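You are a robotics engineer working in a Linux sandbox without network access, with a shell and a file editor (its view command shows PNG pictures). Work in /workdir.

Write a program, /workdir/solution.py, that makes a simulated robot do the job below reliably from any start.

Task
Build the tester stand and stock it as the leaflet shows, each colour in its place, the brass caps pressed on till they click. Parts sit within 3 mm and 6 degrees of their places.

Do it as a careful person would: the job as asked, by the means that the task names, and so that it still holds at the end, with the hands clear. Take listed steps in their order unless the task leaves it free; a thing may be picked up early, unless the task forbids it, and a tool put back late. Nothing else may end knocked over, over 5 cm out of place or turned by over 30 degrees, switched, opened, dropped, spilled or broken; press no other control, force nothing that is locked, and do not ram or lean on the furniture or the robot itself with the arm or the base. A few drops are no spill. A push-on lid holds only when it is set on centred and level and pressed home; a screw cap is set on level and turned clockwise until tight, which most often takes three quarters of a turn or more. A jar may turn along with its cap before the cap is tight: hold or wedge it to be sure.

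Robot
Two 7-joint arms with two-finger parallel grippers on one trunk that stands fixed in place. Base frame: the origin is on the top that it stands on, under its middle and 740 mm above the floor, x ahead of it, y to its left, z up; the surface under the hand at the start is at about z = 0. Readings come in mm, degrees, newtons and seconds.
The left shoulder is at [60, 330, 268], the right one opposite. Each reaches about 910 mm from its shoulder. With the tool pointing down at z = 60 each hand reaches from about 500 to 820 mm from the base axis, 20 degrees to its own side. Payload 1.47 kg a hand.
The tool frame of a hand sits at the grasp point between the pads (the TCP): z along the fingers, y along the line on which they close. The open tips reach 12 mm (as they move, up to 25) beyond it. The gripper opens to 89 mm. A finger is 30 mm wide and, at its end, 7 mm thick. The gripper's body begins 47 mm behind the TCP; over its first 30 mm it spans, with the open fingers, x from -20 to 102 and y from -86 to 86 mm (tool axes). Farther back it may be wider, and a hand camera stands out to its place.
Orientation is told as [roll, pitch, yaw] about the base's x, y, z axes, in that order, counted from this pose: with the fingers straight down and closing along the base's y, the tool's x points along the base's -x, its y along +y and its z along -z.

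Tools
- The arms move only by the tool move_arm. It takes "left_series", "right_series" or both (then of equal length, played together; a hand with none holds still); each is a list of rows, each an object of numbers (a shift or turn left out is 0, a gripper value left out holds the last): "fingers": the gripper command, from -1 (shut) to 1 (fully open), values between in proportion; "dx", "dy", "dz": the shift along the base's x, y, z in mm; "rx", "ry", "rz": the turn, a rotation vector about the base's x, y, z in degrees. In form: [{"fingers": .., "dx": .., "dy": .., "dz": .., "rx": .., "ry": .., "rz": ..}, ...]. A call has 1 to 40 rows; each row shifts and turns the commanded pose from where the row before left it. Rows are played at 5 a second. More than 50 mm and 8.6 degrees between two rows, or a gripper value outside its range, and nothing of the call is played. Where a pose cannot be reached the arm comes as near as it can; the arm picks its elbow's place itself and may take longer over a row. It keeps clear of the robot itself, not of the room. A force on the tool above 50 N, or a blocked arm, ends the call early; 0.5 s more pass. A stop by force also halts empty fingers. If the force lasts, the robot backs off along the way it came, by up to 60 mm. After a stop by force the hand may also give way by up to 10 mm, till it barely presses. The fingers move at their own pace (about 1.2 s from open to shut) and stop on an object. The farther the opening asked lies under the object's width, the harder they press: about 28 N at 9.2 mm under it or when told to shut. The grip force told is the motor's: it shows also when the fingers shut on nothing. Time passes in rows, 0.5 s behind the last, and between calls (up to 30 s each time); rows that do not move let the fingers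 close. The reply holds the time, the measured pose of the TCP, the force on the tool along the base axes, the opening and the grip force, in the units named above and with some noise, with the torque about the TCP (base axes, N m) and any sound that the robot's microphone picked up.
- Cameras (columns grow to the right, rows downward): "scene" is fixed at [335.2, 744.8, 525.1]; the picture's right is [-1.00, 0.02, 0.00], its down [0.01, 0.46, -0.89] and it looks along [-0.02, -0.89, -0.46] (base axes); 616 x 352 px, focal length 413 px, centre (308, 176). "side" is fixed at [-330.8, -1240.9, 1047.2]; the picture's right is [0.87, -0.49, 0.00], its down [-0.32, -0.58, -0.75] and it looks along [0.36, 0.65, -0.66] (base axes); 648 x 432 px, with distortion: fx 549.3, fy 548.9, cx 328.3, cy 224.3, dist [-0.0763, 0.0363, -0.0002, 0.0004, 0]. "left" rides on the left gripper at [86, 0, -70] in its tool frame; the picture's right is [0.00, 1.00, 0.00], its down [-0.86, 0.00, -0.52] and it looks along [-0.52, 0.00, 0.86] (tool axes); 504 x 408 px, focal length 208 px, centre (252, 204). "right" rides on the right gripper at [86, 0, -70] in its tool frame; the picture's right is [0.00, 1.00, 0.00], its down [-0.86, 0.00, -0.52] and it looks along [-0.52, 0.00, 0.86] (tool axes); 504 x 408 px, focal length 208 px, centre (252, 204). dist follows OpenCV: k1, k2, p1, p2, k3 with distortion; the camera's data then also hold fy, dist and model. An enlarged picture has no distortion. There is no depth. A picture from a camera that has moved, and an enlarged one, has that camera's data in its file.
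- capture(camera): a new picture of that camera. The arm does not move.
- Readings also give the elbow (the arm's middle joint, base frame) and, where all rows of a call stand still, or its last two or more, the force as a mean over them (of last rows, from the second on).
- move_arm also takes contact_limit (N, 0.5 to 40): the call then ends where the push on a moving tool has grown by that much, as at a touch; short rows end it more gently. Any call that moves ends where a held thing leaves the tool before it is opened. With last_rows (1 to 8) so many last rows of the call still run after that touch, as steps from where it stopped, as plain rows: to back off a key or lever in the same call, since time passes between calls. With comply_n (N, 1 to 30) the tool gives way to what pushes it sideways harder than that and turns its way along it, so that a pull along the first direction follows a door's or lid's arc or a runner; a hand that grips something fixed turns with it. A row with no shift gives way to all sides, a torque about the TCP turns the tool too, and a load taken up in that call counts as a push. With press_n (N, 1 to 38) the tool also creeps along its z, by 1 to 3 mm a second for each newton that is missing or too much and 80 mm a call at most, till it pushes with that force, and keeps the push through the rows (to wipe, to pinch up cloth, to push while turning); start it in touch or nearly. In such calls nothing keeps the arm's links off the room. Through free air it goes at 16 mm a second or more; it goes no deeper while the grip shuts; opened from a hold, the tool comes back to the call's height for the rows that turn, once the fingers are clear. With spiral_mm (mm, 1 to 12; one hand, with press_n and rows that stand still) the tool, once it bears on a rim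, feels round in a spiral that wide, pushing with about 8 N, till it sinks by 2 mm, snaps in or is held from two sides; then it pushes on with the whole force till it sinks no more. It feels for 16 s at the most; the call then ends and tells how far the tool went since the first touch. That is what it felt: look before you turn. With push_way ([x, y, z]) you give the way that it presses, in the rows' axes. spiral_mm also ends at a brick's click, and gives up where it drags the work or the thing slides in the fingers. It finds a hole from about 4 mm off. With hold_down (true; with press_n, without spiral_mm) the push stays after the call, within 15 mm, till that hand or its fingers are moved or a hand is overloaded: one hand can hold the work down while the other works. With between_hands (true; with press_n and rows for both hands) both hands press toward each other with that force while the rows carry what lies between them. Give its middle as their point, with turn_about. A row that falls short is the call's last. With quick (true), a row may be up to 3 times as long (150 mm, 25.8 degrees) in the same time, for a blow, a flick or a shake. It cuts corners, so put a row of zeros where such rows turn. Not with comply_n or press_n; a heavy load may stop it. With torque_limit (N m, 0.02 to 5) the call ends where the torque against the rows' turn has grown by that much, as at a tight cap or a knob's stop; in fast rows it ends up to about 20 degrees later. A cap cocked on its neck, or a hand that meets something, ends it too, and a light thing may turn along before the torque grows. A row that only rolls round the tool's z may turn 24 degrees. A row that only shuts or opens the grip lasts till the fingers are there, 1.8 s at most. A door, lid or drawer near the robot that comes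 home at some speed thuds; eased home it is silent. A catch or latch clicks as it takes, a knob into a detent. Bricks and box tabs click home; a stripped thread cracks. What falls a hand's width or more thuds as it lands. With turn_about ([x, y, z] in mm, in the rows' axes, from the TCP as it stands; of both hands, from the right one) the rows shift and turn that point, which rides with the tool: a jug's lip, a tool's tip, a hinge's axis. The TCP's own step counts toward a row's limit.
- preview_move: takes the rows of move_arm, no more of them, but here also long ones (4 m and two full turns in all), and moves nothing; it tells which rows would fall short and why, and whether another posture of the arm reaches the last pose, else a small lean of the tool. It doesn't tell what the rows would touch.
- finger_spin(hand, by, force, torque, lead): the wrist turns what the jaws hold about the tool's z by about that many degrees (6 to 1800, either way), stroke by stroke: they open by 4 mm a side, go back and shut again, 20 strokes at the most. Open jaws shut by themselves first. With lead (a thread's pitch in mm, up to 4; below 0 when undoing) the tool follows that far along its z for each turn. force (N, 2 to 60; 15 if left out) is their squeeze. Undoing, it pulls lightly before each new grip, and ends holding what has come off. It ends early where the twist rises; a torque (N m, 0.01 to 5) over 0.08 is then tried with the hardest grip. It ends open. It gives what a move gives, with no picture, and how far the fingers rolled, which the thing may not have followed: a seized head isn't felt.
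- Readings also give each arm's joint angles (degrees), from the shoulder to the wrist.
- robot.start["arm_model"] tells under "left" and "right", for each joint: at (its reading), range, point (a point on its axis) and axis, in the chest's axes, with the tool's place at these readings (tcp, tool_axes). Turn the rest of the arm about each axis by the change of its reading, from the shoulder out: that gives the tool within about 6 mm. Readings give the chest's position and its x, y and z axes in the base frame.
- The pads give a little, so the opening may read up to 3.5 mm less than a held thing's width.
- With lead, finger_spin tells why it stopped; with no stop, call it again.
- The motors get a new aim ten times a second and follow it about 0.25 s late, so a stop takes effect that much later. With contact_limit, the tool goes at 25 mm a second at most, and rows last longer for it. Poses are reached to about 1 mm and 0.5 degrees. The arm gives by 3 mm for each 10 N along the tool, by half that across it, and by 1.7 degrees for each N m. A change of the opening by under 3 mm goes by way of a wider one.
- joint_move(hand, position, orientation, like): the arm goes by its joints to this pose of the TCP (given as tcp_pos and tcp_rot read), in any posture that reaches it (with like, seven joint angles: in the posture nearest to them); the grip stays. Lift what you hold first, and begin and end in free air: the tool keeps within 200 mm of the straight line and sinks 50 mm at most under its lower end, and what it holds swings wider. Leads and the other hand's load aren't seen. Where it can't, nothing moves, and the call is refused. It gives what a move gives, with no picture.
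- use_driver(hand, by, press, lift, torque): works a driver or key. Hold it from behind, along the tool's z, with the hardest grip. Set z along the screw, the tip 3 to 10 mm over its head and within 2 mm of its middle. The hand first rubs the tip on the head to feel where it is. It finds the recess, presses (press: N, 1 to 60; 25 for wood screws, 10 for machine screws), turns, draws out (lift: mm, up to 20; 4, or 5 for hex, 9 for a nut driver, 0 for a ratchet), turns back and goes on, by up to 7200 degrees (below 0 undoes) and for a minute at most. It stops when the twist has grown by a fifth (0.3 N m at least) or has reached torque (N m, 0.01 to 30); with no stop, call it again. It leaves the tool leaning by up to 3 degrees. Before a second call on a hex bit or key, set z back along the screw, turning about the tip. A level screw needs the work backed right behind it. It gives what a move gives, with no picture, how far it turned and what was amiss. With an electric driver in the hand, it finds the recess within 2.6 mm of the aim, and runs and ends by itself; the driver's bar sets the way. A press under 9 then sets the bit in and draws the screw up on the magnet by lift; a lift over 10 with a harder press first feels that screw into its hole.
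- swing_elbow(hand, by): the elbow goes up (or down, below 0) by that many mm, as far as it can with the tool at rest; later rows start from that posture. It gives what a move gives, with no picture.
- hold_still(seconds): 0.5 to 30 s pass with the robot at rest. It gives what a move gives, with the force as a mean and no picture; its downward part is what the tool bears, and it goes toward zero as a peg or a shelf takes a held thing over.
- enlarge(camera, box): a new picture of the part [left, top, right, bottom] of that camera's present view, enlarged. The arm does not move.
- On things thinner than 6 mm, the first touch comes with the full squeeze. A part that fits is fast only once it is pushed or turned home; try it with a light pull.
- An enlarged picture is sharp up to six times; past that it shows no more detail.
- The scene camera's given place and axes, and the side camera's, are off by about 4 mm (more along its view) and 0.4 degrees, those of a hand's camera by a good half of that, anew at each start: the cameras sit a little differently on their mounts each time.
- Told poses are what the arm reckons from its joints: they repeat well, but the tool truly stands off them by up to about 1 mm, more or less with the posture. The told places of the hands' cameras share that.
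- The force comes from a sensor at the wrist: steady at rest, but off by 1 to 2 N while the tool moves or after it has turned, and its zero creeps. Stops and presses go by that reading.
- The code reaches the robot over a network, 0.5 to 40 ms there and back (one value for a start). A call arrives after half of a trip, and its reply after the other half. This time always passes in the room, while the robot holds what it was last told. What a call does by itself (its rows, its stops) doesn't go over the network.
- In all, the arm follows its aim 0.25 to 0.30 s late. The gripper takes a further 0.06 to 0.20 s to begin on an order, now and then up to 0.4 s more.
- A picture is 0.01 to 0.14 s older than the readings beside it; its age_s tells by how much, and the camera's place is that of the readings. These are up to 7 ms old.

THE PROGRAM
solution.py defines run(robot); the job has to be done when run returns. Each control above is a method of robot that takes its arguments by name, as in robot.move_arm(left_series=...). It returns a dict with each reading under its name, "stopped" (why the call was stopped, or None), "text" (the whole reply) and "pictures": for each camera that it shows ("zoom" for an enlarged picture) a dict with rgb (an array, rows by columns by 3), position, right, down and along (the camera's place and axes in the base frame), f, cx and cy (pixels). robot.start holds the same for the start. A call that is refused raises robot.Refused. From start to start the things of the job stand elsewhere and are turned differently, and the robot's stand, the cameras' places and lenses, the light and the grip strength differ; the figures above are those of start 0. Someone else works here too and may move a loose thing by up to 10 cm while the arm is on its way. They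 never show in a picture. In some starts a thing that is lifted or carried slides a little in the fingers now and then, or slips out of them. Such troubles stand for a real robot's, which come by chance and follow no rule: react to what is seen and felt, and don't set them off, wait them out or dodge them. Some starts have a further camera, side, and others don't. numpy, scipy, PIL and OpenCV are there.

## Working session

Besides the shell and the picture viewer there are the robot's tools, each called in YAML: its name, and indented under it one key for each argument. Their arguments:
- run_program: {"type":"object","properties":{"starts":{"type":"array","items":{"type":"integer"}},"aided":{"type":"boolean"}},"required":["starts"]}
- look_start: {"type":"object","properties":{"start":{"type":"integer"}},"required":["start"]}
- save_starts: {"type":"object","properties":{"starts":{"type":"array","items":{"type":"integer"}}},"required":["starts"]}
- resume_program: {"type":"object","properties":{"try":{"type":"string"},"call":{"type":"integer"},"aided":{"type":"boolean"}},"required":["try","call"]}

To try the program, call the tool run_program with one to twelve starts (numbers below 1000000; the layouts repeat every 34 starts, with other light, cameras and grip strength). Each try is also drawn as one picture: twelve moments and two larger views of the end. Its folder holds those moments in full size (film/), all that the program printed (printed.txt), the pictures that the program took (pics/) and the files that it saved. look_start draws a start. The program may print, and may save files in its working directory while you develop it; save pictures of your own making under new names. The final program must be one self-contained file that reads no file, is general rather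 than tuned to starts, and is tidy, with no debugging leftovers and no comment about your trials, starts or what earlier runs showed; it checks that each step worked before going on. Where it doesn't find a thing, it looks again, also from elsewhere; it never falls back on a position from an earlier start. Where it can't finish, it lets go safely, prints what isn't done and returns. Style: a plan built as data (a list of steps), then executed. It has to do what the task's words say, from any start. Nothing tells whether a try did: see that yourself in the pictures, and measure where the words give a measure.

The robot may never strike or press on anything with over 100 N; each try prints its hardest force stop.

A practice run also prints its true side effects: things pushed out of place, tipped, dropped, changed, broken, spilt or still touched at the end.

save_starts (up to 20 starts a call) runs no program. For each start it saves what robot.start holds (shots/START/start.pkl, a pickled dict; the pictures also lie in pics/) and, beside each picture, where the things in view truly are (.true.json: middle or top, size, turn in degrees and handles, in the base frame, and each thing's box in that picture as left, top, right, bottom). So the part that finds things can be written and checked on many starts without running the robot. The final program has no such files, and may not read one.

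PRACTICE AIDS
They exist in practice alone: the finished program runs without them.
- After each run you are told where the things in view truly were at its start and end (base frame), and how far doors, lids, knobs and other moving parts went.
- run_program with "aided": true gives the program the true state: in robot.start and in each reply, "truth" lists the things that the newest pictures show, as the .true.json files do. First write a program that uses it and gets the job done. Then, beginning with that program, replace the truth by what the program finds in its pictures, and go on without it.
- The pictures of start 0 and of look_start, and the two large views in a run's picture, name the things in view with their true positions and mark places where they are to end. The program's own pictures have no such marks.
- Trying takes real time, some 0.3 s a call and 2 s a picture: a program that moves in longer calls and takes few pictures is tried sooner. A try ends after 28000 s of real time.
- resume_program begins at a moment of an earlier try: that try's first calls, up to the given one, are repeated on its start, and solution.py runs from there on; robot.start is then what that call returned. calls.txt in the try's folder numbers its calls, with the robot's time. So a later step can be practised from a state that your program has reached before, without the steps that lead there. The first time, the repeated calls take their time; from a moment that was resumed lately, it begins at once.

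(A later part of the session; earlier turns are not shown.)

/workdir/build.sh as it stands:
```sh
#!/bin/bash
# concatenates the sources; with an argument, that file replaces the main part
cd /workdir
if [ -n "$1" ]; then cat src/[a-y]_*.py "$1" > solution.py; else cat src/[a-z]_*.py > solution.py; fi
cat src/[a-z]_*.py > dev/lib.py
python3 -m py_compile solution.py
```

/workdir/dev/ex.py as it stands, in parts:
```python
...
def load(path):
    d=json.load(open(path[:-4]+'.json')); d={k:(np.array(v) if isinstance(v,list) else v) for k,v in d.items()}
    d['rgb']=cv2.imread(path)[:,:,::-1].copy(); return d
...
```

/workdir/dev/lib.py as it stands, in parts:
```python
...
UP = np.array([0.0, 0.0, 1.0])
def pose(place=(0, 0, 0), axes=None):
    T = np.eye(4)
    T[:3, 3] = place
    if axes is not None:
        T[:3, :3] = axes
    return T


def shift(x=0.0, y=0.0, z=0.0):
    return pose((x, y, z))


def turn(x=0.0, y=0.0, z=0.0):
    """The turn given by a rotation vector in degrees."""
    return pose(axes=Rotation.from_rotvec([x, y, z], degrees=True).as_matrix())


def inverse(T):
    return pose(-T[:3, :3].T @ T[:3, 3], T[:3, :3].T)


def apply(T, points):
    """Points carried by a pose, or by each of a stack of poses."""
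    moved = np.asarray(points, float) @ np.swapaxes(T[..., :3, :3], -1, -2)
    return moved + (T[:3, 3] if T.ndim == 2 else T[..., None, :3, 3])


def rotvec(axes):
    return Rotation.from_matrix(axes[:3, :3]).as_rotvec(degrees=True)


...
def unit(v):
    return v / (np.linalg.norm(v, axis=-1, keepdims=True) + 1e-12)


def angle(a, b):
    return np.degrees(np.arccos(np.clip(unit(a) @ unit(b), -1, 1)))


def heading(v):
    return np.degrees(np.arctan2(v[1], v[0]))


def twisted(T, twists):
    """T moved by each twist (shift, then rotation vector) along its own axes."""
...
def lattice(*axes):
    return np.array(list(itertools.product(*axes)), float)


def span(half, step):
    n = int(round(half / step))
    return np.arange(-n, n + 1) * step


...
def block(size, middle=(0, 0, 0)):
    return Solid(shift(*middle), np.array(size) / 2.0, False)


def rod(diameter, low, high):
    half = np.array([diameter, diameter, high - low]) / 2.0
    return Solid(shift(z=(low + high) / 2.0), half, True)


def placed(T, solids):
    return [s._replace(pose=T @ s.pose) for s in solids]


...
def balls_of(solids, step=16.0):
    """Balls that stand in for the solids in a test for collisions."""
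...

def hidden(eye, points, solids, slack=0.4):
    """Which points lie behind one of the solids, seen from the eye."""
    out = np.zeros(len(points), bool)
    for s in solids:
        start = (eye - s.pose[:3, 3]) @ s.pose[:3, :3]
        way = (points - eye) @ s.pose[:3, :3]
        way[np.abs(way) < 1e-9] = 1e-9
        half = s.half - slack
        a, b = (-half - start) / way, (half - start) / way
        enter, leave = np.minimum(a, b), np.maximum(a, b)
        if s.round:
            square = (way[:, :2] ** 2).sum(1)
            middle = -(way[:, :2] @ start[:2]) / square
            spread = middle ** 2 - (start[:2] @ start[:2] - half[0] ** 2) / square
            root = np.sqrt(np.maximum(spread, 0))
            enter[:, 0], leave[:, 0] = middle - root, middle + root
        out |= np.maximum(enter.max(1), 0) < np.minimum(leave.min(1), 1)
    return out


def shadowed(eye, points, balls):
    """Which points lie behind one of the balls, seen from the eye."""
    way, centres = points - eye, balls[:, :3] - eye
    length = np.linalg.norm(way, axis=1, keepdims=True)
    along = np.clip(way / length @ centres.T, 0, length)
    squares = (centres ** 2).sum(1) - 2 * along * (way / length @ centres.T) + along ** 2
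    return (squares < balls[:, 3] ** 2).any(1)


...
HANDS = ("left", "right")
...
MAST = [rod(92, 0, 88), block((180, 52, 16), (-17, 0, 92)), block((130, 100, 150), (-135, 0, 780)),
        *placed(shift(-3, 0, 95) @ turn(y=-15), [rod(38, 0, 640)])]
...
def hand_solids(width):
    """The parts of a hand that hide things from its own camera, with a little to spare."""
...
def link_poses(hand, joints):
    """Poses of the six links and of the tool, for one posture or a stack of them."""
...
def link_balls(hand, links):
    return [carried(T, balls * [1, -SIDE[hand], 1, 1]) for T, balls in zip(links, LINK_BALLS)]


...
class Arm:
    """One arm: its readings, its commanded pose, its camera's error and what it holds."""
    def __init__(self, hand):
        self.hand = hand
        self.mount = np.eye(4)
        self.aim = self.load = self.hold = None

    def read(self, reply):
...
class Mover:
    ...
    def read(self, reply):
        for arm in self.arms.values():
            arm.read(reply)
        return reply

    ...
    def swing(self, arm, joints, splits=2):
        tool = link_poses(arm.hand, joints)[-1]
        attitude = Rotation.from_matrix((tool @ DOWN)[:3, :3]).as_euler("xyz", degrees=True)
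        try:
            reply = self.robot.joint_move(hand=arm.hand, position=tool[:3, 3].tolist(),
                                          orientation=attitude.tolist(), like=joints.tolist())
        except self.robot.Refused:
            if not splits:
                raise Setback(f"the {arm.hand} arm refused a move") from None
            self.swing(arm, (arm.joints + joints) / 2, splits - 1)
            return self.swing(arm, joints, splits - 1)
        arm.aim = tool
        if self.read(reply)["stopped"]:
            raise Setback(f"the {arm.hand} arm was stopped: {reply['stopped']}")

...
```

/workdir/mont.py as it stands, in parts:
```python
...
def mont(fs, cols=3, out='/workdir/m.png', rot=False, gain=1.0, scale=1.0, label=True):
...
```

View /workdir/m.png

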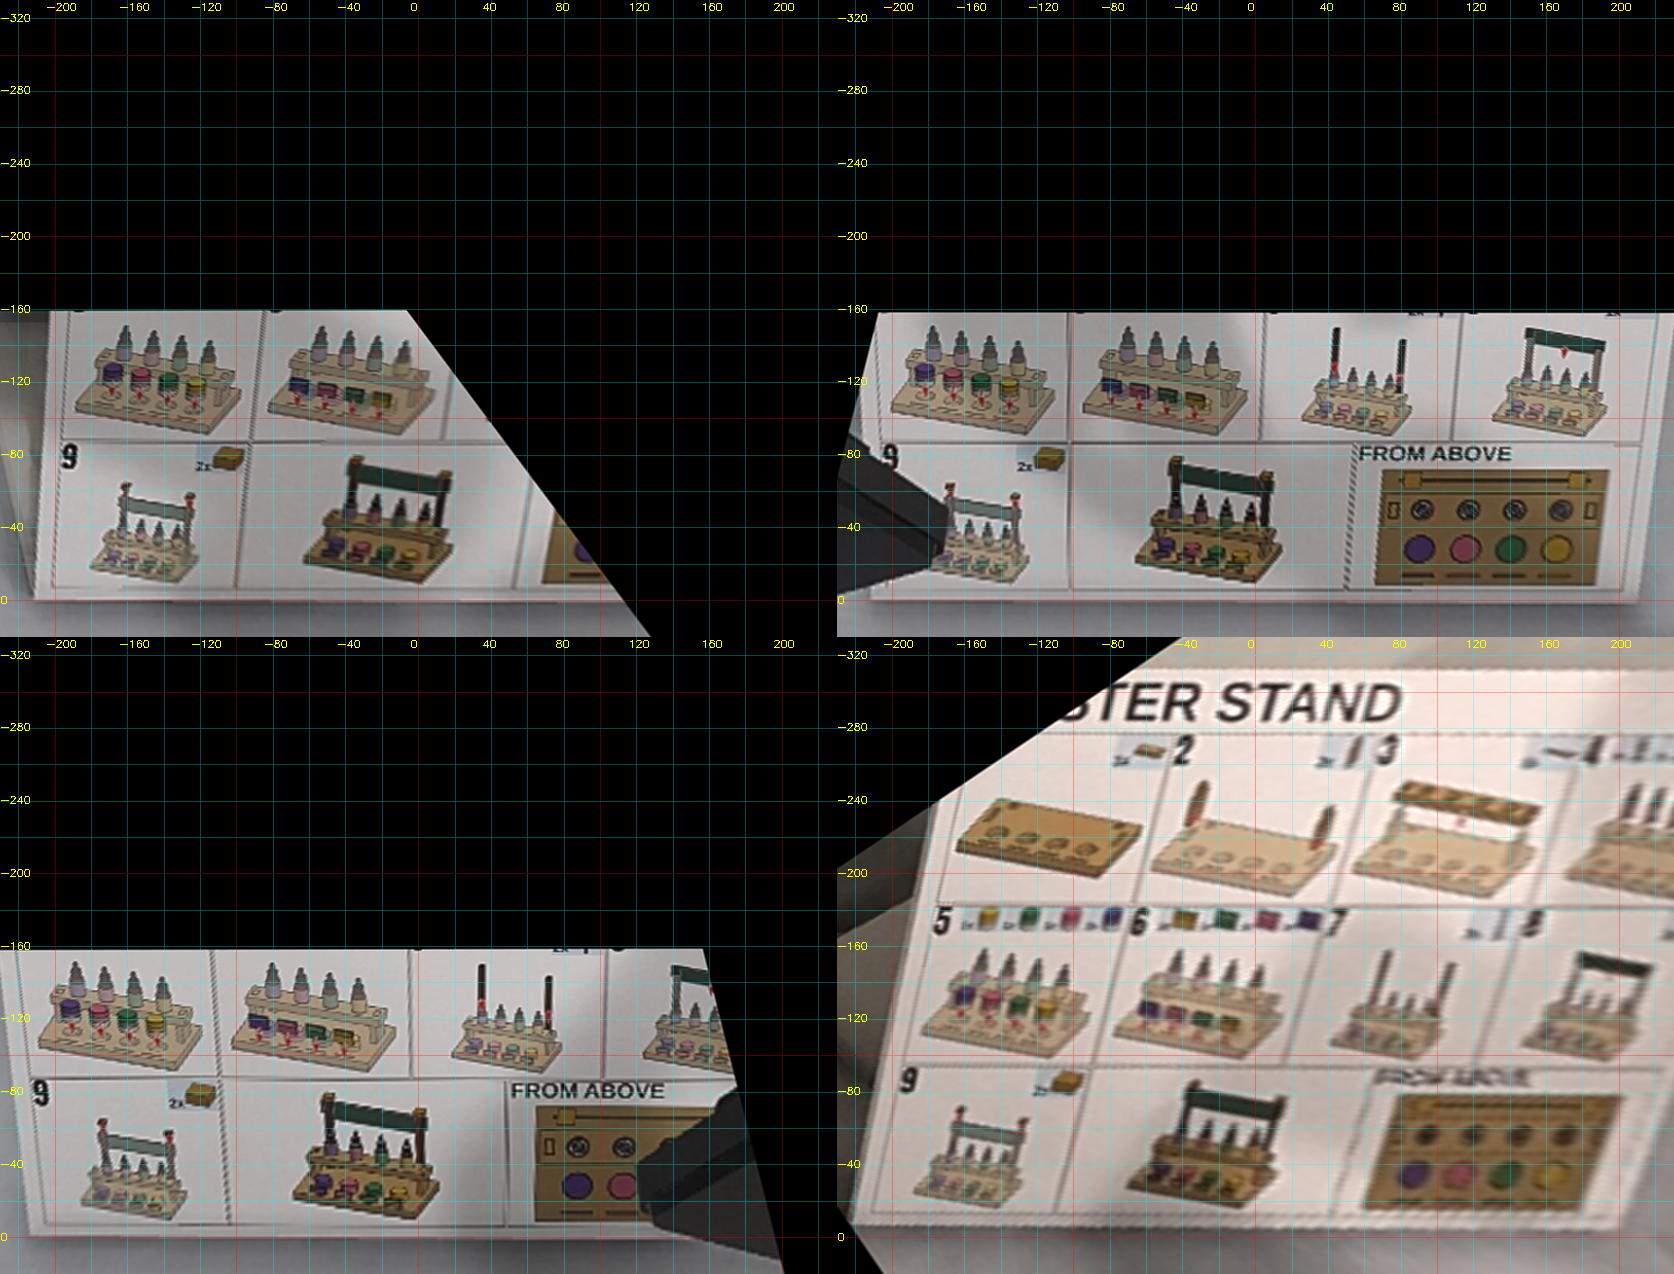

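```bash
cd /workdir; cat > src/c_parts.py <<'E'
# ---------------------------------------------------------------- the parts
# A part's frame has z up from the middle of its foot and x along its length. An edge sample
# is a point, a direction and the normals of the two faces that meet there; a paint sample
# is a point and a normal, filed under a tint ("own" stands for the colour of the thing).


def segment(a, b, first, second, step):
    a, b = np.array(a, float), np.array(b, float)
    count = max(1, round(np.linalg.norm(b - a) / step))
    return [(a + (b - a) * (k + 0.5) / count, unit(b - a), first, second) for k in range(count)]


def prism(outline, thickness, step):
    """The edges of an outline (x, z; anticlockwise from the front) drawn out along y."""
    corners = np.array([(x, 0, z) for x, z in outline], float)
    ahead = np.roll(corners, -1, 0)
    normals, half = unit(np.cross(ahead - corners, [0, -1, 0])), np.array([0, thickness / 2, 0])
    out = []
    for k, (a, b) in enumerate(zip(corners, ahead)):
        out += segment(a - half, a + half, normals[k - 1], normals[k], step)
        for face in (half, -half):
            out += segment(a + face, b + face, normals[k], unit(face), step)
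    return out


def slab(length, thickness, low, high, step):
    x = length / 2
    return prism([(-x, low), (x, low), (x, high), (-x, high)], thickness, step)


def mirrored(half):
    return half + [(-x, z) for x, z in half[::-1]]


def slot(x, y, z, length, width, step, normal=UP):
    corners = [(x + i * length / 2, y + j * width / 2, z) for i, j in ((1, 1), (-1, 1), (-1, -1), (1, -1))]
    return [e for k in range(4) for e in segment(corners[k - 1], corners[k], normal, normal, step)]


def spokes(count):
    angles = np.arange(count) * 2 * np.pi / count
    return np.c_[np.cos(angles), np.sin(angles), np.zeros(count)]


def ring(radius, z, step, x=0.0, y=0.0, faces=(90, 90)):
    """A level circle; `faces` tells how far the normals that meet there point upward."""
    return [((x, y, z) + radius * out, np.cross(UP, out),
             *(np.cos(rise) * out + np.sin(rise) * UP for rise in np.radians(faces)))
            for out in spokes(round(2 * np.pi * radius / step))]


def flank(profile, step):
    """Samples (radius, z, normal's radial and upward part) along a turned profile."""
    return [(p[0], p[2], way[2], -way[0]) for (r0, z0), (r1, z1) in profile
            for p, way, _, _ in segment((r0, 0, z0), (r1, 0, z1), UP, UP, step)]


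def patch(xs, ys, zs, normal):
    return [(point, normal) for point in lattice(xs, ys, zs)]


def band(radius, heights, count=8):
    return [(radius * out + z * UP, out) for out in spokes(count) for z in heights]


def both_faces(xs, thickness, zs):
    return [p for s in (1, -1) for p in patch(xs, [s * thickness / 2], zs, (0, s, 0))]


# The jaws close along x (across = 90) or y (across = 0) on `width`; the finger tips go
# `depth` beyond the point (x, 0, z) of the part.
Grip = namedtuple("Grip", "across width x z depth cost")


class Kind:
    """The shape, the look and the handling of one kind of thing."""

    def __init__(self, name, solids, edges, paint, flanks=(), turns=(0, 180), lying=(), grips=()):
        self.name, self.solids, self.turns, self.grips = name, solids, turns, grips
        self.edges, self.flanks = np.array(edges, float), np.array(flanks, float).reshape(-1, 4)
        self.paint = {tint: np.array(samples, float) for tint, samples in paint.items()}
        self.round = bool(len(flanks))
        self.corners = np.vstack([apply(s.pose, s.half * (
            np.vstack([spokes(12) + UP, spokes(12) - UP]) if s.round else lattice(*[(-1, 1)] * 3)))
            for s in solids])
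        self.middle = (self.corners.min(0) + self.corners.max(0)) / 2
        self.radius = np.linalg.norm(self.corners - self.middle, axis=1).max()
        self.rests = [np.eye(4)] + [turn(*way) for way in lying]
        self.balls = balls_of(solids) if grips else None

    def outline(self, eyes):
        """Edge points and directions for each eye (in the part's frame), and which face it."""
        points, ways = self.edges[:, 0], self.edges[:, 1]
        facing = np.maximum(*(eyes @ n.T - (n * points).sum(1)
                              for n in (self.edges[:, 2], self.edges[:, 3]))) > 0
        points, ways = (np.broadcast_to(a, (len(eyes),) + a.shape) for a in (points, ways))
        radius, z, outward, upward = self.flanks.T
        cosine = ((radius - upward * (eyes[:, 2:] - z) / outward)
                  / (np.hypot(eyes[:, :1], eyes[:, 1:2]) + 1e-6))
        for side in (1, -1) if self.round else ():
            around = np.arctan2(eyes[:, 1:2], eyes[:, :1]) + side * np.arccos(np.clip(cosine, -1, 1))
            c, s = np.cos(around), np.sin(around)
            points = np.hstack([points, np.stack([radius * c, radius * s, z + 0 * c], -1)])
            ways = np.hstack([ways, np.stack([-upward * c, -upward * s, outward + 0 * c], -1)])
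            facing = np.hstack([facing, np.abs(cosine) < 0.9])
        return points, ways, facing


COLUMNS = (-93, -31, 31, 93)
COLOURS = ("purple", "pink", "green", "yellow")
ON_SIDE, ON_END, UPSIDE_DOWN = (90, 0, 0), (0, 90, 0), (180, 0, 0)

BASE = Kind(
    "base", [block((300, 172, 26), (0, 0, 13))],
    slot(0, 0, 26, 300, 172, 6)
    + [e for x in COLUMNS for e in ring(20.65, 26, 4, x, -32) + slot(x, -72, 26, 43.2, 5.3, 4)]
    + [e for s in (1, -1) for e in slot(132 * s, 26, 26, 13, 51, 4) + slot(110 * s, 70, 26, 17, 17, 4)],
    {"wood": patch((-140, -62, 0, 62, 140), (-60, 10, 78), [26], UP)}, turns=(0,))
CHEEK = Kind(
    "cheek", [block((50, 12, 60), (0, 0, 30)), block((22, 12, 20), (0, 0, 70))],
    prism(mirrored([(25, 1.5), (25, 60), (11, 60), (11, 78.5)]), 12, 2.5),
    {"wood": both_faces((-18, 0, 18), 12, (20, 50)) + patch((-18, 18), [0], [60], UP)},
    lying=[ON_SIDE, ON_END], grips=[Grip(0, 12, 0, 56, 14, 0), Grip(90, 50, 0, 48, 14, 0.3)])
SHELF = Kind(
    "shelf", [block((290, 50, 20), (0, 0, 10))],
    slot(0, 0, 20, 290, 50, 5) + slab(290, 50, 0, 20, 14)
    + [e for x in COLUMNS for e in ring(15.6, 20, 3.5, x)]
    + [e for s in (1, -1) for e in slot(132 * s, 0, 20, 13, 23, 3)],
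    {"wood": patch((-118, -62, 0, 62, 118), (-18, 0, 18), [20], UP)},
    grips=[Grip(0, 50, x, 11, 8, abs(x) / 50) for x in (0, -62, 62)])
BOTTLE = Kind(
    "serum bottle", [rod(30, 0, 57), rod(20, 57, 79), rod(9.4, 79, 96)],
    ring(15, 2, 3, faces=(-90, 0)) + ring(15, 17, 3, faces=(0, 0)) + ring(15, 50, 3, faces=(0, 0))
    + ring(10, 78, 2.5, faces=(0, 90)) + ring(4.2, 93.5, 2.5, faces=(10, 60)),
    {"own": band(15, (20, 47)), "dark": band(10, (66, 75), 5) + patch((-6, 6), (-6, 6), [79], UP)
     + patch([0], [0], (90, 94), UP)},
    flank([((15, 3), (15, 54)), ((10, 64), (10, 78)), ((4.7, 80), (4.7, 92))], 3),
    turns=range(0, 360, 30), lying=[ON_SIDE], grips=[Grip(0, 30, 0, 47, 11, 0)])
JAR = Kind(
    "cream jar", [rod(40, 0, 40)],
    ring(20, 2, 3.5, faces=(-90, 0)) + ring(20, 15, 3, faces=(0, 0)) + ring(19.8, 39.2, 2.5, faces=(0, 90)),
    {"own": band(20, [32]) + patch((-12, 0, 12), (-12, 0, 12), [40], UP)},
    flank([((20, 3), (20, 38))], 3),
    turns=range(0, 360, 30), lying=[ON_SIDE, UPSIDE_DOWN], grips=[Grip(0, 40, 0, 30, 9, 0)])
PLATE = Kind(
    "name plate", [block((42, 4, 34), (0, 0, 17))], slab(42, 4, 1.2, 34, 2),
    {"own": both_faces((-17, 0, 17), 4, (14, 31)) + patch((-15, -5, 5, 15), [0], [34], UP)},
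    lying=[ON_SIDE], grips=[Grip(0, 4, 0, 26, 8, 0), Grip(90, 42, 0, 25, 9, 0.3)])
POST = Kind(
    "forked post",
    [block((16, 16, 170), (0, 0, 85))] + [block((16, 5.4, 52), (0, y, 196)) for y in (-5.3, 5.3)],
    [(turn(z=90)[:3, :3] @ np.array(e).T).T for e in prism(
        mirrored([(8, 1.5), (8, 221), (2.6, 221), (2.6, 170)]), 16, 3)],
    {"brown": band(8, (40, 90, 140, 165), 4)},
    lying=[ON_SIDE, ON_END],
    grips=[Grip(across, 16, 0, z, 14, 0) for across in (0, 90) for z in (185, 130)])
SIGN = Kind(
    "header sign", [block((256, 4, 38), (0, 0, 33)), block((202, 4, 14), (0, 0, 7))],
    prism(mirrored([(101, 1.2), (101, 15.2), (128, 15.2), (128, 52)]), 4, 3),
    {"green": both_faces((-115, -90, -70, 70, 90, 115), 4, (25, 45)) + patch(span(100, 40), [0], [52], UP)},
    lying=[ON_SIDE], grips=[Grip(0, 4, 0, 37, 14, 0)])
CAP = Kind(
    "brass cap", [block((23.2, 23.2, 13), (0, 0, 6.5))],
    slab(23.2, 23.2, 0, 10, 2.5) + slot(0, 0, 13, 21.6, 21.6, 2.5),
    {"brass": patch((-7, 0, 7), (-7, 0, 7), [13], UP) + band(11.6, [6], 4)},
    turns=range(0, 360, 90), lying=[ON_SIDE, UPSIDE_DOWN], grips=[Grip(0, 23.2, 0, 8, 6, 0)])

# Where the rack holds its parts, and the size of each holder.
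RACK_PLACES = ([(CHEEK, shift(x, 33, 9), (60, 21, 8)) for x in (-105, -20)]
               + [(PLATE, shift(x, 91, 9) @ turn(z=90), (52, 13, 8)) for x in (-120, -65, -10, 45)]
               + [(POST, shift(115, y, 9) @ turn(z=90), (26, 26, 24)) for y in (88, 33)]
               + [(SIGN, shift(0, -22, 9), (212, 13, 10))])
RACK = Kind(
    "rack", [block((300, 240, 9), (0, 0, 4.5))]
    + [s for _, T, size in RACK_PLACES for s in placed(T, [block(size, (0, 0, size[2] / 2))])],
    slot(0, 0, 9, 300, 240, 6), {"wood": patch(span(130, 65), (-100, -60, 0, 65), [9], UP)}, turns=(0,))
BOARD = Kind("board", [block((250, 230, 9), (0, 0, 4.5))], slot(0, 0, 9, 250, 230, 6),
             {"wood": patch(span(110, 55), span(100, 50), [9], UP)})

# The leaflet leans back; its plan view shows the colours of the four columns as discs.
PAGE = turn(x=55)
PAGE_RULES = [((-210, 0), (210, 0)), ((-210, 0), (-210, 297)), ((210, 0), (210, 297))]
DISCS = apply(PAGE, [(x, 29, 4) for x in (88, 113, 138, 163)])
LEAFLET = Kind(
    "leaflet", placed(PAGE, [block((424, 300, 8), (0, 148, 0))]) + [block((424, 110, 130), (0, 150, 65))],
    [np.array(e) @ PAGE[:3, :3].T for e in slot(127, 41, 4, 121, 64, 5) + [
        e for a, b in PAGE_RULES for e in segment((*a, 4), (*b, 4), UP, UP, 10)]],
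    {"wood": np.array(patch((73, 100, 125, 150, 178), (18, 41, 60), [4], UP)) @ PAGE[:3, :3].T}, turns=(0,))


class Thing:
    """One thing on the table. `pose` is None while its place is not known."""

    def __init__(self, kind, colour=None):
        self.kind, self.colour, self.pose = kind, colour, None

    def __str__(self):
        return f"{self.colour} {self.kind.name}" if self.colour else self.kind.name

    def solids(self):
        return placed(self.pose, self.kind.solids)

    def middle(self):
        return apply(self.pose, self.kind.middle)


E
python3 - <<'E'
s=open('/workdir/src/a_geom.py').read()
a=s.index('def hidden('); b=s.index('def shadowed(')
s=s[:a]+'''def entry(eye, ways, solid, slack=0.0):
    """Where each ray from the eye enters the solid, in lengths of its way; inf if it misses."""
    start = (eye - solid.pose[:3, 3]) @ solid.pose[:3, :3]
    way = ways @ solid.pose[:3, :3] + 1e-9
    half = solid.half - slack
    a, b = (-half - start) / way, (half - start) / way
    enter, leave = np.minimum(a, b), np.maximum(a, b)
    if solid.round:
        square = way[..., 0] ** 2 + way[..., 1] ** 2
        middle = -(way[..., :2] @ start[:2]) / square
        root = np.sqrt(np.maximum(middle ** 2 - (start[:2] @ start[:2] - half[0] ** 2) / square, 0))
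        enter[..., 0], leave[..., 0] = middle - root, middle + root
    enter = np.maximum(np.maximum(enter[..., 0], enter[..., 1]), np.maximum(enter[..., 2], 0))
    return np.where(enter < np.minimum(np.minimum(leave[..., 0], leave[..., 1]), leave[..., 2]), enter, np.inf)


'''
open('/workdir/src/a_geom.py','w').write(s)
E
cat > src/d_vision.py <<'E'
# ---------------------------------------------------------------- seeing

# For each tint: its hue, how far that may be off, and the saturation from which it counts.
TINTS = {"purple": (265, 25, 0.2), "pink": (342, 17, 0.22), "green": (143, 30, 0.2),
         "yellow": (46, 9, 0.55), "brass": (44, 10, 0.62), "wood": (33, 13, 0.3), "brown": (20, 17, 0.3)}
OPPONENT = np.array([[0.33, 0.34, 0.33], [0.8, -0.8, 0], [0.35, 0.35, -0.7]], np.float32)
DEPTH_CELL = 3


def ramp(values, low, high):
    return np.clip((values - low) / (high - low), 0, 1)


def colour_cast(pictures):
    """The colour that grey things have in these pictures."""
    pixels = np.vstack([p[::4, ::4].reshape(-1, 3) for p in pictures]).astype(np.float32) + 1
    pixels = pixels[(pixels.min(1) > 0.72 * pixels.max(1)) & (pixels.min(1) > 45) & (pixels.max(1) < 245)]
    return np.median(pixels / pixels.mean(1, keepdims=True), 0) if len(pixels) > 100 else np.ones(3, np.float32)


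class View:
    """A picture from an arm's camera, with the parts of the robot that are in its way."""

    def __init__(self, picture, arm, blinds):
        axes = np.array([picture[name] for name in ("right", "down", "along")], float).T
        self.told = pose(picture["position"], Rotation.from_matrix(axes).as_matrix())
        self.arm, self.tool, self.blinds = arm, arm.tool, blinds
        self.f, self.centre = picture["f"], np.array([picture["cx"], picture["cy"]]) - 0.5
        self.rgb = np.asarray(picture["rgb"])
        self.size = np.array(self.rgb.shape[1::-1])
        self.maps = {}

    def camera(self):
        return self.told @ self.arm.mount

    def pixels(self, points):
        """Where points given in the camera's frame appear."""
        return self.centre + self.f * points[..., :2] / np.maximum(points[..., 2:], 1.0)

    def rays(self, pixels):
        return np.concatenate([(pixels - self.centre) / self.f, np.ones(pixels.shape[:-1] + (1,))], -1)

    def smooth(self):
        if "smooth" not in self.maps:
            self.maps["smooth"] = cv2.GaussianBlur(self.rgb.astype(np.float32), (0, 0), 0.7) @ OPPONENT.T
        return self.maps["smooth"]

    def grain(self, blur):
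        """For each pixel, the doubled direction of the edges near it; near 1 long on a clear edge."""
        if blur not in self.maps:
            image = cv2.GaussianBlur(self.smooth(), (0, 0), 0.45 * blur)
            dx, dy = (cv2.Sobel(image, -1, *order) * (np.hypot(0.9, 0.45 * blur) / 3.2)
                      for order in ((1, 0), (0, 1)))
            xx, yy, xy = ((a * b).sum(-1) for a, b in ((dx, dx), (dy, dy), (dx, dy)))
            power = xx + yy + (0.16 * image[..., 0] + 4) ** 2
            self.maps[blur] = cv2.GaussianBlur(np.dstack([(xx - yy) / power, 2 * xy / power]), (0, 0), 0.5 * blur)
        return self.maps[blur]

    def tint(self, name):
        """How well each pixel matches a tint, from 0 to 1."""
        if "hsv" not in self.maps:
            balanced = cv2.GaussianBlur(self.rgb.astype(np.float32), (0, 0), 0.8) / self.arm.cast
            self.maps["hsv"] = cv2.split(cv2.cvtColor(balanced.astype(np.float32), cv2.COLOR_RGB2HSV))
        if name not in self.maps:
            hue, saturation, value = self.maps["hsv"]
            light = value / np.percentile(value[::8, ::8], 70)
            if name == "dark":
                self.maps[name] = ramp(light, 0.6, 0.35)
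            else:
                middle, width, least = TINTS[name]
                off = np.abs((hue - middle + 180) % 360 - 180)
                self.maps[name] = (ramp(off, 1.4 * width, 0.7 * width) * ramp(value, 14, 28)
                                   * ramp(saturation, least - 0.1, least + 0.08)
                                   * (ramp(light, 0.9, 0.7) if name == "brown" else 1))
        return self.maps[name]

    def depths(self, solids):
        """How far the camera sees in each cell of its picture before one of the solids."""
        cells = np.ceil(self.size / DEPTH_CELL).astype(int)
        rays = self.rays(np.dstack(np.meshgrid(*map(np.arange, cells))) * DEPTH_CELL + 1.0)
        depth = np.full(cells[::-1], 1e4, np.float32)
        for solid in placed(inverse(self.camera()), solids):
            corners = apply(solid.pose, solid.half * lattice(*[(-1, 1)] * 3))
            if corners[:, 2].max() > 10:
                spots = self.pixels(corners) / DEPTH_CELL
                (u0, v0), (u1, v1) = np.clip([spots.min(0) - 1, spots.max(0) + 2], 0, cells).astype(int)
                if u1 > u0 and v1 > v0:
                    depth[v0:v1, u0:u1] = np.minimum(depth[v0:v1, u0:u1], entry(np.zeros(3), rays[v0:v1, u0:u1], solid))
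        return depth


class Sight:
    """A view of one thing among the solids that may hide it."""

    def __init__(self, view, solids=()):
        if "blinds" not in view.maps:
            view.maps["blinds"] = cv2.erode(view.depths(view.blinds), np.ones((3, 3), np.uint8))
        self.view, self.depth = view, np.minimum(view.maps["blinds"], view.depths(solids))

    def spots(self, points):
        """The pixels of points in the camera's frame, and which of them are in plain view."""
        pixels = self.view.pixels(points)
        inside = np.clip(pixels, 2, self.view.size - 3)
        u, v = np.moveaxis((inside + 0.5).astype(int), -1, 0)
        seen = ((pixels[..., 0] == inside[..., 0]) & (pixels[..., 1] == inside[..., 1]) & (points[..., 2] > 20)
                & (points[..., 2] < self.depth[v // DEPTH_CELL, u // DEPTH_CELL] + 3))
        return (v, u), seen

    def edge_votes(self, kind, poses, coarse):
        """For each pose, the summed likeness of its outline to the picture, and the count."""
        local = inverse(self.view.camera()) @ poses
        eyes = -np.einsum("nji,nj->ni", local[:, :3, :3], local[:, :3, 3])
        skip = max(1, len(kind.edges) // (70 if len(poses) > 1500 else 160))
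        points, ways, facing = kind.outline(eyes, skip)
        points, ways = apply(local, points), ways @ np.swapaxes(local[:, :3, :3], 1, 2)
        at, seen = self.spots(points)
        seen &= facing
        du, dv = (ways[..., k] * points[..., 2] - ways[..., 2] * points[..., k] for k in (0, 1))
        distance = np.median(np.linalg.norm(local[:, :3, 3], axis=1))
        grain = self.view.grain(2 ** int(np.clip(np.round(np.log2(coarse * self.view.f / distance)), 0, 4)))[at]
        likeness = (grain[..., 0] * (dv ** 2 - du ** 2) - grain[..., 1] * 2 * du * dv) / (du ** 2 + dv ** 2 + 1e-6)
        return np.array([(likeness * seen).sum(1), seen.sum(1)]) * skip

    def paint_votes(self, samples, tint, poses):
        local = inverse(self.view.camera()) @ poses
        points, normals = apply(local, samples[:, 0]), samples[:, 1] @ np.swapaxes(local[:, :3, :3], 1, 2)
        at, seen = self.spots(points)
        weight = seen * ramp(-(normals * unit(points)).sum(-1), 0.1, 0.5)
        return np.array([(self.view.tint(tint)[at] * weight).sum(1), weight.sum(1)])

    def matches(self, kind, T, reach):
        """For each visible edge sample: its place, the way across it, and the nearest edges."""
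        camera = self.view.camera()
        local = inverse(camera) @ T
        eye = inverse(local)[:3, 3]
        points, ways, facing = (a[0] for a in kind.outline(eye[None]))
        rays = points - eye
        length = np.linalg.norm(rays, axis=1)
        for solid in kind.solids:
            facing = facing & (entry(eye, rays, solid, 0.5) > 1 - 3 / length)
        points, ways = apply(local, points), ways @ local[:3, :3].T
        across = np.cross(unit(points), ways)
        slant = np.linalg.norm(across, axis=1)
        keep = facing & self.spots(points)[1] & (slant > 0.15)
        points, ways, across = points[keep], ways[keep] / slant[keep, None], unit(across[keep])
        if not len(points):
            return None
        pixel = np.median(points[:, 2]) / self.view.f
        step = max(0.7 * pixel, reach / 30)
        offsets = span(reach + 3 * step, step)
        image = self.view.smooth()
        profile = 0
        for along in span(max(1.5 * pixel, 0.8), max(0.75 * pixel, 0.4)):
            line = (points + along * ways)[:, None] + offsets[:, None] * across[:, None]
            profile = profile + cv2.remap(image, self.view.pixels(line).astype(np.float32), None,
                                          cv2.INTER_LINEAR, borderMode=cv2.BORDER_REPLICATE) / 5
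        rise = np.linalg.norm(profile[:, 2:] - profile[:, :-2], axis=-1)
        before, here, after = rise[:, :-2], rise[:, 1:-1], rise[:, 2:]
        contrast = here / (0.045 * profile[:, 2:-2, 0] + 2.5)
        strength = np.where((here > before) & (here >= after), contrast ** 2 / (contrast ** 2 + 1), 0)
        places = offsets[2:-2] + step * np.clip((after - before) / (2 * (2 * here - before - after) + 1e-6), -0.5, 0.5)
        best = np.argsort(-strength / (1 + (places / reach) ** 2), axis=1)[:, :4]
        places, strength = (np.take_along_axis(a, best, 1) for a in (places, strength))
        return Matches(apply(camera, points), across @ camera[:3, :3].T, places, strength, slant[keep], pixel)


Matches = namedtuple("Matches", "points across places strength slant pixel")
Fit = namedtuple("Fit", "pose edges paint count")


def paint_share(thing, poses, sights):
    """How well the colours at each pose are those of the thing."""
    shares = []
    for tint, samples in thing.kind.paint.items():
        total, count = sum(s.paint_votes(samples, thing.colour if tint == "own" else tint, poses) for s in sights)
        shares.append(total / (count + 1))
    return np.prod(shares, 0) ** (1 / len(shares))


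def likeness(thing, poses, sights, coarse):
    out = []
    for part in np.array_split(poses, len(poses) // 4000 + 1):
        total, count = sum(s.edge_votes(thing.kind, part, coarse) for s in sights)
        out.append(total / (count + 0.15 * len(thing.kind.edges)) + 0.4 * paint_share(thing, part, sights))
    return np.concatenate(out)


def moved(poses, frames, twists):
    """Each pose moved by a twist along the axes of its frame."""
    return twisted(frames, twists) @ np.linalg.inv(frames) @ poses


def central(kind, poses, axes=None):
    """Frames at the middle of the part, with the given axes or those of the table."""
    frames = np.tile(pose(axes=axes), (len(poses), 1, 1))
    frames[:, :3, 3] = apply(poses, kind.middle[None])[:, 0]
    return frames


def distinct(kind, poses, scores, apart, most):
    """The best poses, leaving out those that nearly repeat a better one."""
    order = np.argsort(-scores)[:60 * most]
    reach = np.abs(kind.corners - kind.middle).max(0)
    axes = poses[order, :3, :3]
    first = axes[:, :, 0] * (not kind.round)
    marks = np.hstack([apply(poses[order], kind.middle[None])[:, 0], axes[:, :, 2] * reach[2] * 0.7,
                       first * reach[0] * 0.7 if len(kind.turns) == 1 else first * first[:, :1] * reach[0] * 0.5])
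    kept, free = [], np.ones(len(order), bool)
    while free.any() and len(kept) < most:
        k = np.argmax(free)
        kept.append(order[k])
        free &= np.linalg.norm(marks - marks[k], axis=1) > apart
    return poses[kept]


def narrow(thing, poses, sights, coarse, sigma, axes, random, most=24):
    """Anneals a cloud of poses toward those that look most like the thing."""
    kind = thing.kind
    while True:
        best = distinct(kind, poses, likeness(thing, poses, sights, coarse), 1.5 * coarse, most)
        if coarse < 1.3:
            return best
        spread = np.minimum(sigma, np.repeat([0.7 * coarse, np.degrees(0.9 * coarse / kind.radius)], 3))
        poses = np.repeat(best, 40, 0)
        twists = random.normal(size=(len(poses), 6)) * spread
        twists[::40] = 0
        poses = moved(poses, central(kind, poses, axes), twists)
        coarse, most = coarse / 1.6, max(8, int(most / 1.4))


def levers(frame, found):
    """How far each matched sample moves across its edge with each twist of the frame."""
    across = found.across @ frame[:3, :3]
    return np.hstack([across, np.radians(np.cross(apply(inverse(frame), found.points), across))])


def twist_between(frame, start, end):
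    change = inverse(frame) @ end @ inverse(start) @ frame
    return np.r_[change[:3, 3], rotvec(change)]


MOUNT_SIGMA = np.array([2.5, 2.5, 2.5, 0.3, 0.3, 0.3])


def refine(thing, T, sights, expected, frame, sigma, calibrate=None):
    """Pulls the outline onto the edges; the pose is held near `expected` by `sigma` in `frame`.

    With `calibrate`, the error of that arm's camera mount is solved for as well.
    """
    stiffness = np.r_[sigma, MOUNT_SIGMA if calibrate else []] ** -2.0
    found = []
    for blur in (1.6, 1.0, 0.6, 0.4):
        found = [(s, s.matches(thing.kind, T, 3 * blur * max(1, s.scale(T)))) for s in sights]
        found = [(s, f) for s, f in found if f]
        if not found:
            return Fit(T, 0.0, 0.0, 0)
        slopes = np.vstack([np.hstack([levers(frame, f)] + (
            [-levers(s.view.camera(), f)] if calibrate else [])) for s, f in found])
        places, strength, slant = (np.concatenate([getattr(f, name) for _, f in found])
                                   for name in ("places", "strength", "slant"))
        pixel = np.concatenate([np.full(len(f.points), f.pixel) for _, f in found])
        width = (blur * np.maximum(1, 1.3 * pixel))[:, None]
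        trust = 0.25 * slant / np.maximum(0.3, 0.6 * pixel) ** 2
        offset = np.r_[twist_between(frame, expected, T),
                       twist_between(np.eye(4), np.eye(4), calibrate.mount) if calibrate else []]
        step = np.zeros(len(stiffness))
        for _ in range(5):
            pull = strength * np.exp(-0.5 * ((places - (slopes @ step)[:, None]) / width) ** 2)
            weight = pull / (pull.sum(1, keepdims=True) + 0.25) * trust[:, None]
            step = np.linalg.solve((slopes.T * weight.sum(1)) @ slopes + np.diag(stiffness),
                                   slopes.T @ (weight * places).sum(1) - stiffness * offset)
        T = moved(T, frame, step[:6])[0]
        if calibrate:
            calibrate.mount = twisted(calibrate.mount, step[6:])[0]
    near = strength * np.exp(-0.5 * ((places - (slopes @ step)[:, None]) / (1.3 * width)) ** 2)
    return Fit(T, float(near.max(1) @ slant / (slant.sum() + 5)), float(paint_share(thing, T[None], sights)[0]), len(slant))


E
python3 - <<'E'
s=open('/workdir/src/c_parts.py').read()
s=s.replace('''    def outline(self, eyes):
        """Edge points and directions for each eye (in the part's frame), and which face it."""
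        points, ways = self.edges[:, 0], self.edges[:, 1]
        facing = np.maximum(*(eyes @ n.T - (n * points).sum(1)
                              for n in (self.edges[:, 2], self.edges[:, 3]))) > 0
''','''    def outline(self, eyes, skip=1):
        """Edge points and directions for each eye (in the part's frame), and which face it."""
        points, ways, *normals = np.swapaxes(self.edges[::skip], 0, 1)
        facing = np.maximum(*(eyes @ n.T - (n * points).sum(1) for n in normals)) > 0
''').replace("radius, z, outward, upward = self.flanks.T","radius, z, outward, upward = self.flanks[::skip].T")
open('/workdir/src/c_parts.py','w').write(s)
s=open('/workdir/src/d_vision.py').read()
s=s.replace('''    def spots(self, points):''','''    def scale(self, T):
        """The size of a pixel at this pose."""
        return np.linalg.norm(T[:3, 3] - self.view.told[:3, 3]) / self.view.f

    def spots(self, points):''')
open('/workdir/src/d_vision.py','w').write(s)
s=open('/workdir/src/e_motion.py').read()
s=s.replace("        self.mount = np.eye(4)\n","        self.mount, self.cast = np.eye(4), np.ones(3)\n")
open('/workdir/src/e_motion.py','w').write(s)
E
./build.sh; python3 -c "
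import sys; sys.path[:0]=['dev']
from lib import *
for k in (BASE,CHEEK,SHELF,BOTTLE,JAR,PLATE,POST,SIGN,CAP,RACK,BOARD,LEAFLET): print(k.name,k.edges.shape,k.flanks.shape,k.middle,round(k.radius),None if k.balls is None else len(k.balls))"
```

```text
base (478, 4, 3) (0, 4) [ 0.  0. 13.] 173 None
cheek (242, 4, 3) (0, 4) [ 0.  0. 40.] 48 48
shelf (400, 4, 3) (0, 4) [ 0.  0. 10.] 147 152
serum bottle (129, 4, 3) (26, 4) [ 0.  0. 48.] 50 7
cream jar (128, 4, 3) (12, 4) [ 0.  0. 20.] 28 8
name plate (156, 4, 3) (0, 4) [ 0.  0. 17.] 27 12
forked post (422, 4, 3) (0, 4) [  0.   0. 111.] 112 60
header sign (416, 4, 3) (0, 4) [ 0.  0. 26.] 131 96
brass cap (124, 4, 3) (0, 4) [0.  0.  6.5] 18 8
rack (180, 4, 3) (0, 4) [ 0.   0.  16.5] 193 None
board (160, 4, 3) (0, 4) [0.  0.  4.5] 170 None
leaflet (176, 4, 3) (0, 4) [  0.         100.28811948 121.23450255] 266 None
```

```bash
cd /workdir; cat >> src/d_vision.py <<'E'
def lowest(kind, poses):
    return apply(poses, kind.corners)[..., 2].min(-1)


def guesses(thing, sights, floors, count, random):
    """Poses that lay a level edge of the thing on an edge that is seen beside its colour."""
    kind, spots = thing.kind, []
    for sight in sights:
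        view, camera = sight.view, sight.view.camera()
        tint = np.max([view.tint(thing.colour if name == "own" else name) for name in kind.paint
                       if name != "dark"], 0)
        grain = view.grain(1)
        v, u = np.nonzero((cv2.dilate(cv2.blur(tint, (2, 2)), np.ones((5, 5))) > 0.55)
                          & (np.hypot(grain[..., 0], grain[..., 1]) > 0.3))
        normal = np.arctan2(grain[v, u, 1], grain[v, u, 0]) / 2
        pixels = np.c_[u, v]
        rays = [view.rays(p) @ camera[:3, :3].T for p in (pixels, pixels + np.c_[-np.sin(normal), np.cos(normal)])]
        depth = sight.depth[v // DEPTH_CELL, u // DEPTH_CELL]
        found = np.hstack([np.tile(camera[:3, 3], (len(u), 1)), rays[0], np.cross(*rays), depth[:, None]])
        spots.append(found[(rays[0][:, 2] < -0.2) & (camera[2, 3] + depth * rays[0][:, 2] < max(floors) + 8)])
    spots = np.vstack(spots)
    if not len(spots):
        return np.zeros((0, 4, 4))
    tries = 4 * count
    poses = np.array(kind.rests)[random.integers(len(kind.rests), size=tries) * (random.random(tries) < 0.6)]
    if kind.grips:
        lean = random.normal(size=(tries, 3)) * [1, 1, 0] * min(30, 600 / kind.radius if not kind.round else 30)
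        poses = twisted(np.eye(4), np.c_[0 * lean, lean * (random.random((tries, 1)) < 0.3)]) @ poses
    poses[:, 2, 3] = random.choice(floors, tries) - lowest(kind, poses)
    edge = kind.edges[random.integers(len(kind.edges), size=tries)] @ np.swapaxes(poses[:, :3, :3], 1, 2)
    level = np.flatnonzero((np.abs(edge[:, 1, 2]) < 0.25) & (edge[:, 2:, 2].max(1) > -0.1))[:count]
    poses, edge = poses[level], edge[level]
    eye, ray, normal = np.swapaxes(spots[random.integers(len(spots), size=len(poses)), :9].reshape(-1, 3, 3), 0, 1)
    target = eye + ray * ((edge[:, 0, 2] + poses[:, 2, 3] - eye[:, 2]) / ray[:, 2])[:, None]
    yaw = heading(normal.T) + random.choice((-90, 90), len(poses)) - heading(edge[:, 1].T)
    spin = twisted(np.eye(4), np.outer(yaw, [0, 0, 0, 0, 0, 1]))
    poses = spin @ poses
    poses[:, :2, 3] = (target - (spin[:, :3, :3] @ edge[:, 0, :, None])[..., 0])[:, :2]
    return poses


E
cat > dev/vis.py <<'E'
import sys,pickle,json,glob,time; sys.path[:0]=['/workdir/dev','/workdir']
from lib import *
from mont import mont
KN={'tester stand base':BASE,'shelf cheek':CHEEK,'forked post':POST,'bottle shelf':SHELF,'header sign':SIGN,'serum tester':BOTTLE,'cream tester':JAR,'name plate':PLATE}
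def truth_things(lst):
    out=[]
    for t in lst:
        n=t['name']; col=None
        if n.split()[0] in COLOURS: col,n=n.split(' ',1)
        if n not in KN: continue
        th=Thing(KN[n],col); th.tilt=t['tilt']; th.pose=shift(*t['centre'])@turn(z=t['yaw'])@pose(-th.kind.middle); out.append(th)
    return out
def truth(s):
    T={}
    for f in glob.glob(f'/workdir/shots/{s%34}/pics/*.true.json'):
        for t in json.load(open(f))['things']: T[(t['name'],tuple(t['centre']))]=t
    return truth_things(T.values())
def blinds_of(hand,joints,tool,width):
    b=placed(tool,hand_solids(width))+MAST
    for h in HANDS:
        for x in np.vstack(link_balls(h,link_poses(h,joints[h]))): b.append(block([1.8*x[3]]*3,x[:3]))
    return b
def survey(path):
    d=pickle.load(open(path,'rb')); arms={h:Arm(h) for h in HANDS}; V=[]
    for v in d['views']:
        a=arms[v['hand']]; a.tool=v['tool']; V.append(View(v['pic'],a,blinds_of(v['hand'],v['joints'],v['tool'],v['width'])))
    for a in arms.values(): a.cast=colour_cast([v.rgb for v in V if v.arm is a])
    return V
def draw(view,things,scale=1,gain=1.3,crop=None,colour=(0,0,255)):
    im=cv2.resize(np.clip(view.rgb[:,:,::-1]*gain,0,255).astype(np.uint8),None,fx=scale,fy=scale,interpolation=cv2.INTER_CUBIC); c=None
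    for th in things:
        if th.pose is None: continue
        f=Sight(view).matches(th.kind,th.pose,2)
        if f is None: continue
        uv=(view.pixels(apply(inverse(view.camera()),f.points))+0.5)*scale; c=uv.mean(0)
        for u,v in uv.astype(int): im[v:v+(2 if scale>2 else 1),u:u+(2 if scale>2 else 1)]=colour
    if crop and c is not None:
        im=cv2.copyMakeBorder(im,crop,crop,crop,crop,0); u,v=c.astype(int); im=im[v:v+2*crop,u:u+2*crop]
    return im
E
./build.sh; cat > dev/t1.py <<'E'
from vis import *
rnd=np.random.default_rng(0)
for s in map(int,sys.argv[1:]):
    V=survey(f'runs/013_start{s}/survey.pkl'); T=truth(s); print(s,[v.arm.cast.round(2) for v in V[::4]])
    found=[]
    for th,n,coarse in [(Thing(LEAFLET),12000,8),(Thing(BASE),12000,7),(Thing(RACK),6000,8),(Thing(BOARD),6000,8),(Thing(SHELF),12000,6)]+[(Thing(k,c),3000,4) for k in (JAR,BOTTLE) for c in COLOURS]+[(Thing(CAP),3000,3),(Thing(CAP),3000,3)]:
        t=time.process_time()
        S=[Sight(v,[x for f in found if f.kind not in(BOARD,RACK) for x in f.solids()]) for v in V]
        G=guesses(th,S,(0,9) if th.kind.grips else (0,),n,rnd)
        sig=np.array([50,50,5,30,30,30.]) if th.kind.grips else np.array([50,50,1,.3,.3,30.])
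        B=narrow(th,G,S,coarse,sig,None,rnd)
        F=[refine(th,b,S,b,central(th.kind,b[None])[0],sig) for b in B[:3]]
        F.sort(key=lambda f:-(f.edges+.4*f.paint)); f=F[0]; th.pose=f.pose; found.append(th)
        tr=[x for x in T if x.kind is th.kind and x.colour==th.colour]
        print('  %-20s'%th,th.middle().round(),'yaw %4.0f tilt %3.0f'%(heading(f.pose[:3,0]),angle(f.pose[:3,2],UP)),' '.join('%.2f/%.2f'%(f.edges,f.paint) for f in F),'%.1fs'%(time.process_time()-t),(th.middle()-tr[0].middle()).round() if tr else '',tr[0].tilt if tr else '')
    mont([draw(v,found) for v in V],4)
E
python3 dev/t1.py 13
```

```text
13 [array([1.  , 0.99, 1.01], dtype=float32), array([1.01, 0.99, 1.  ], dtype=float32)]
  leaflet              [612. 177. 125.] yaw  -90 tilt   1 0.64/0.94 0.61/0.94 0.61/0.94 2.6s  
  base                 [ 281. -120.   12.] yaw  -89 tilt   0 0.57/0.96 0.57/0.96 0.57/0.96 2.3s [ 1.  0. -1.] 0
  rack                 [ 346. -426.   15.] yaw   -0 tilt   0 0.54/0.87 0.54/0.86 0.54/0.87 1.5s  
  board                [334. 185.   1.] yaw   -3 tilt   1 0.66/0.94 0.60/0.95 0.60/0.95 1.2s  
  shelf                [ 221. -619.    8.] yaw  166 tilt   1 0.74/0.96 0.74/0.96 0.74/0.96 2.2s [-1. -1. -2.] 0
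  purple cream jar     [271. 315.  24.] yaw  105 tilt  19 0.64/0.97 0.64/0.97 0.64/0.97 1.1s [-0. -0. -1.] 21
  pink cream jar       [382. 355.  18.] yaw -154 tilt   2 0.68/0.97 0.67/0.97 0.67/0.97 1.2s [ 1. -0. -2.] 0
  green cream jar      [132. 125.  19.] yaw -114 tilt   0 0.61/0.94 0.61/0.94 0.61/0.93 1.2s [ 1. -0. -1.] 0
  yellow cream jar     [ 133. -101.   21.] yaw -150 tilt   4 0.51/0.70 0.51/0.69 0.51/0.68 1.1s  
  purple serum bottle  [449. -35.  47.] yaw -125 tilt   0 0.40/0.75 0.37/0.77 0.37/0.72 1.4s [ 1.  0. -1.] 0
  pink serum bottle    [360. 281.  55.] yaw    2 tilt   1 0.53/0.75 0.52/0.74 0.53/0.72 1.4s [ 0. -0. -2.] 0
  green serum bottle   [238. 199.  55.] yaw   66 tilt   0 0.62/0.44 0.62/0.42 0.62/0.39 1.5s [ 1.  0. -2.] 0
  yellow serum bottle  [265. 367.  46.] yaw  109 tilt   0 0.61/0.47 0.61/0.46 0.60/0.46 1.6s  
  brass cap            [287. 220.  15.] yaw -134 tilt   4 0.73/0.93 0.73/0.93 0.72/0.93 0.9s  
  brass cap            [287. 220.  15.] yaw   46 tilt   3 0.73/0.93 0.73/0.93 0.73/0.93 1.0s  
```

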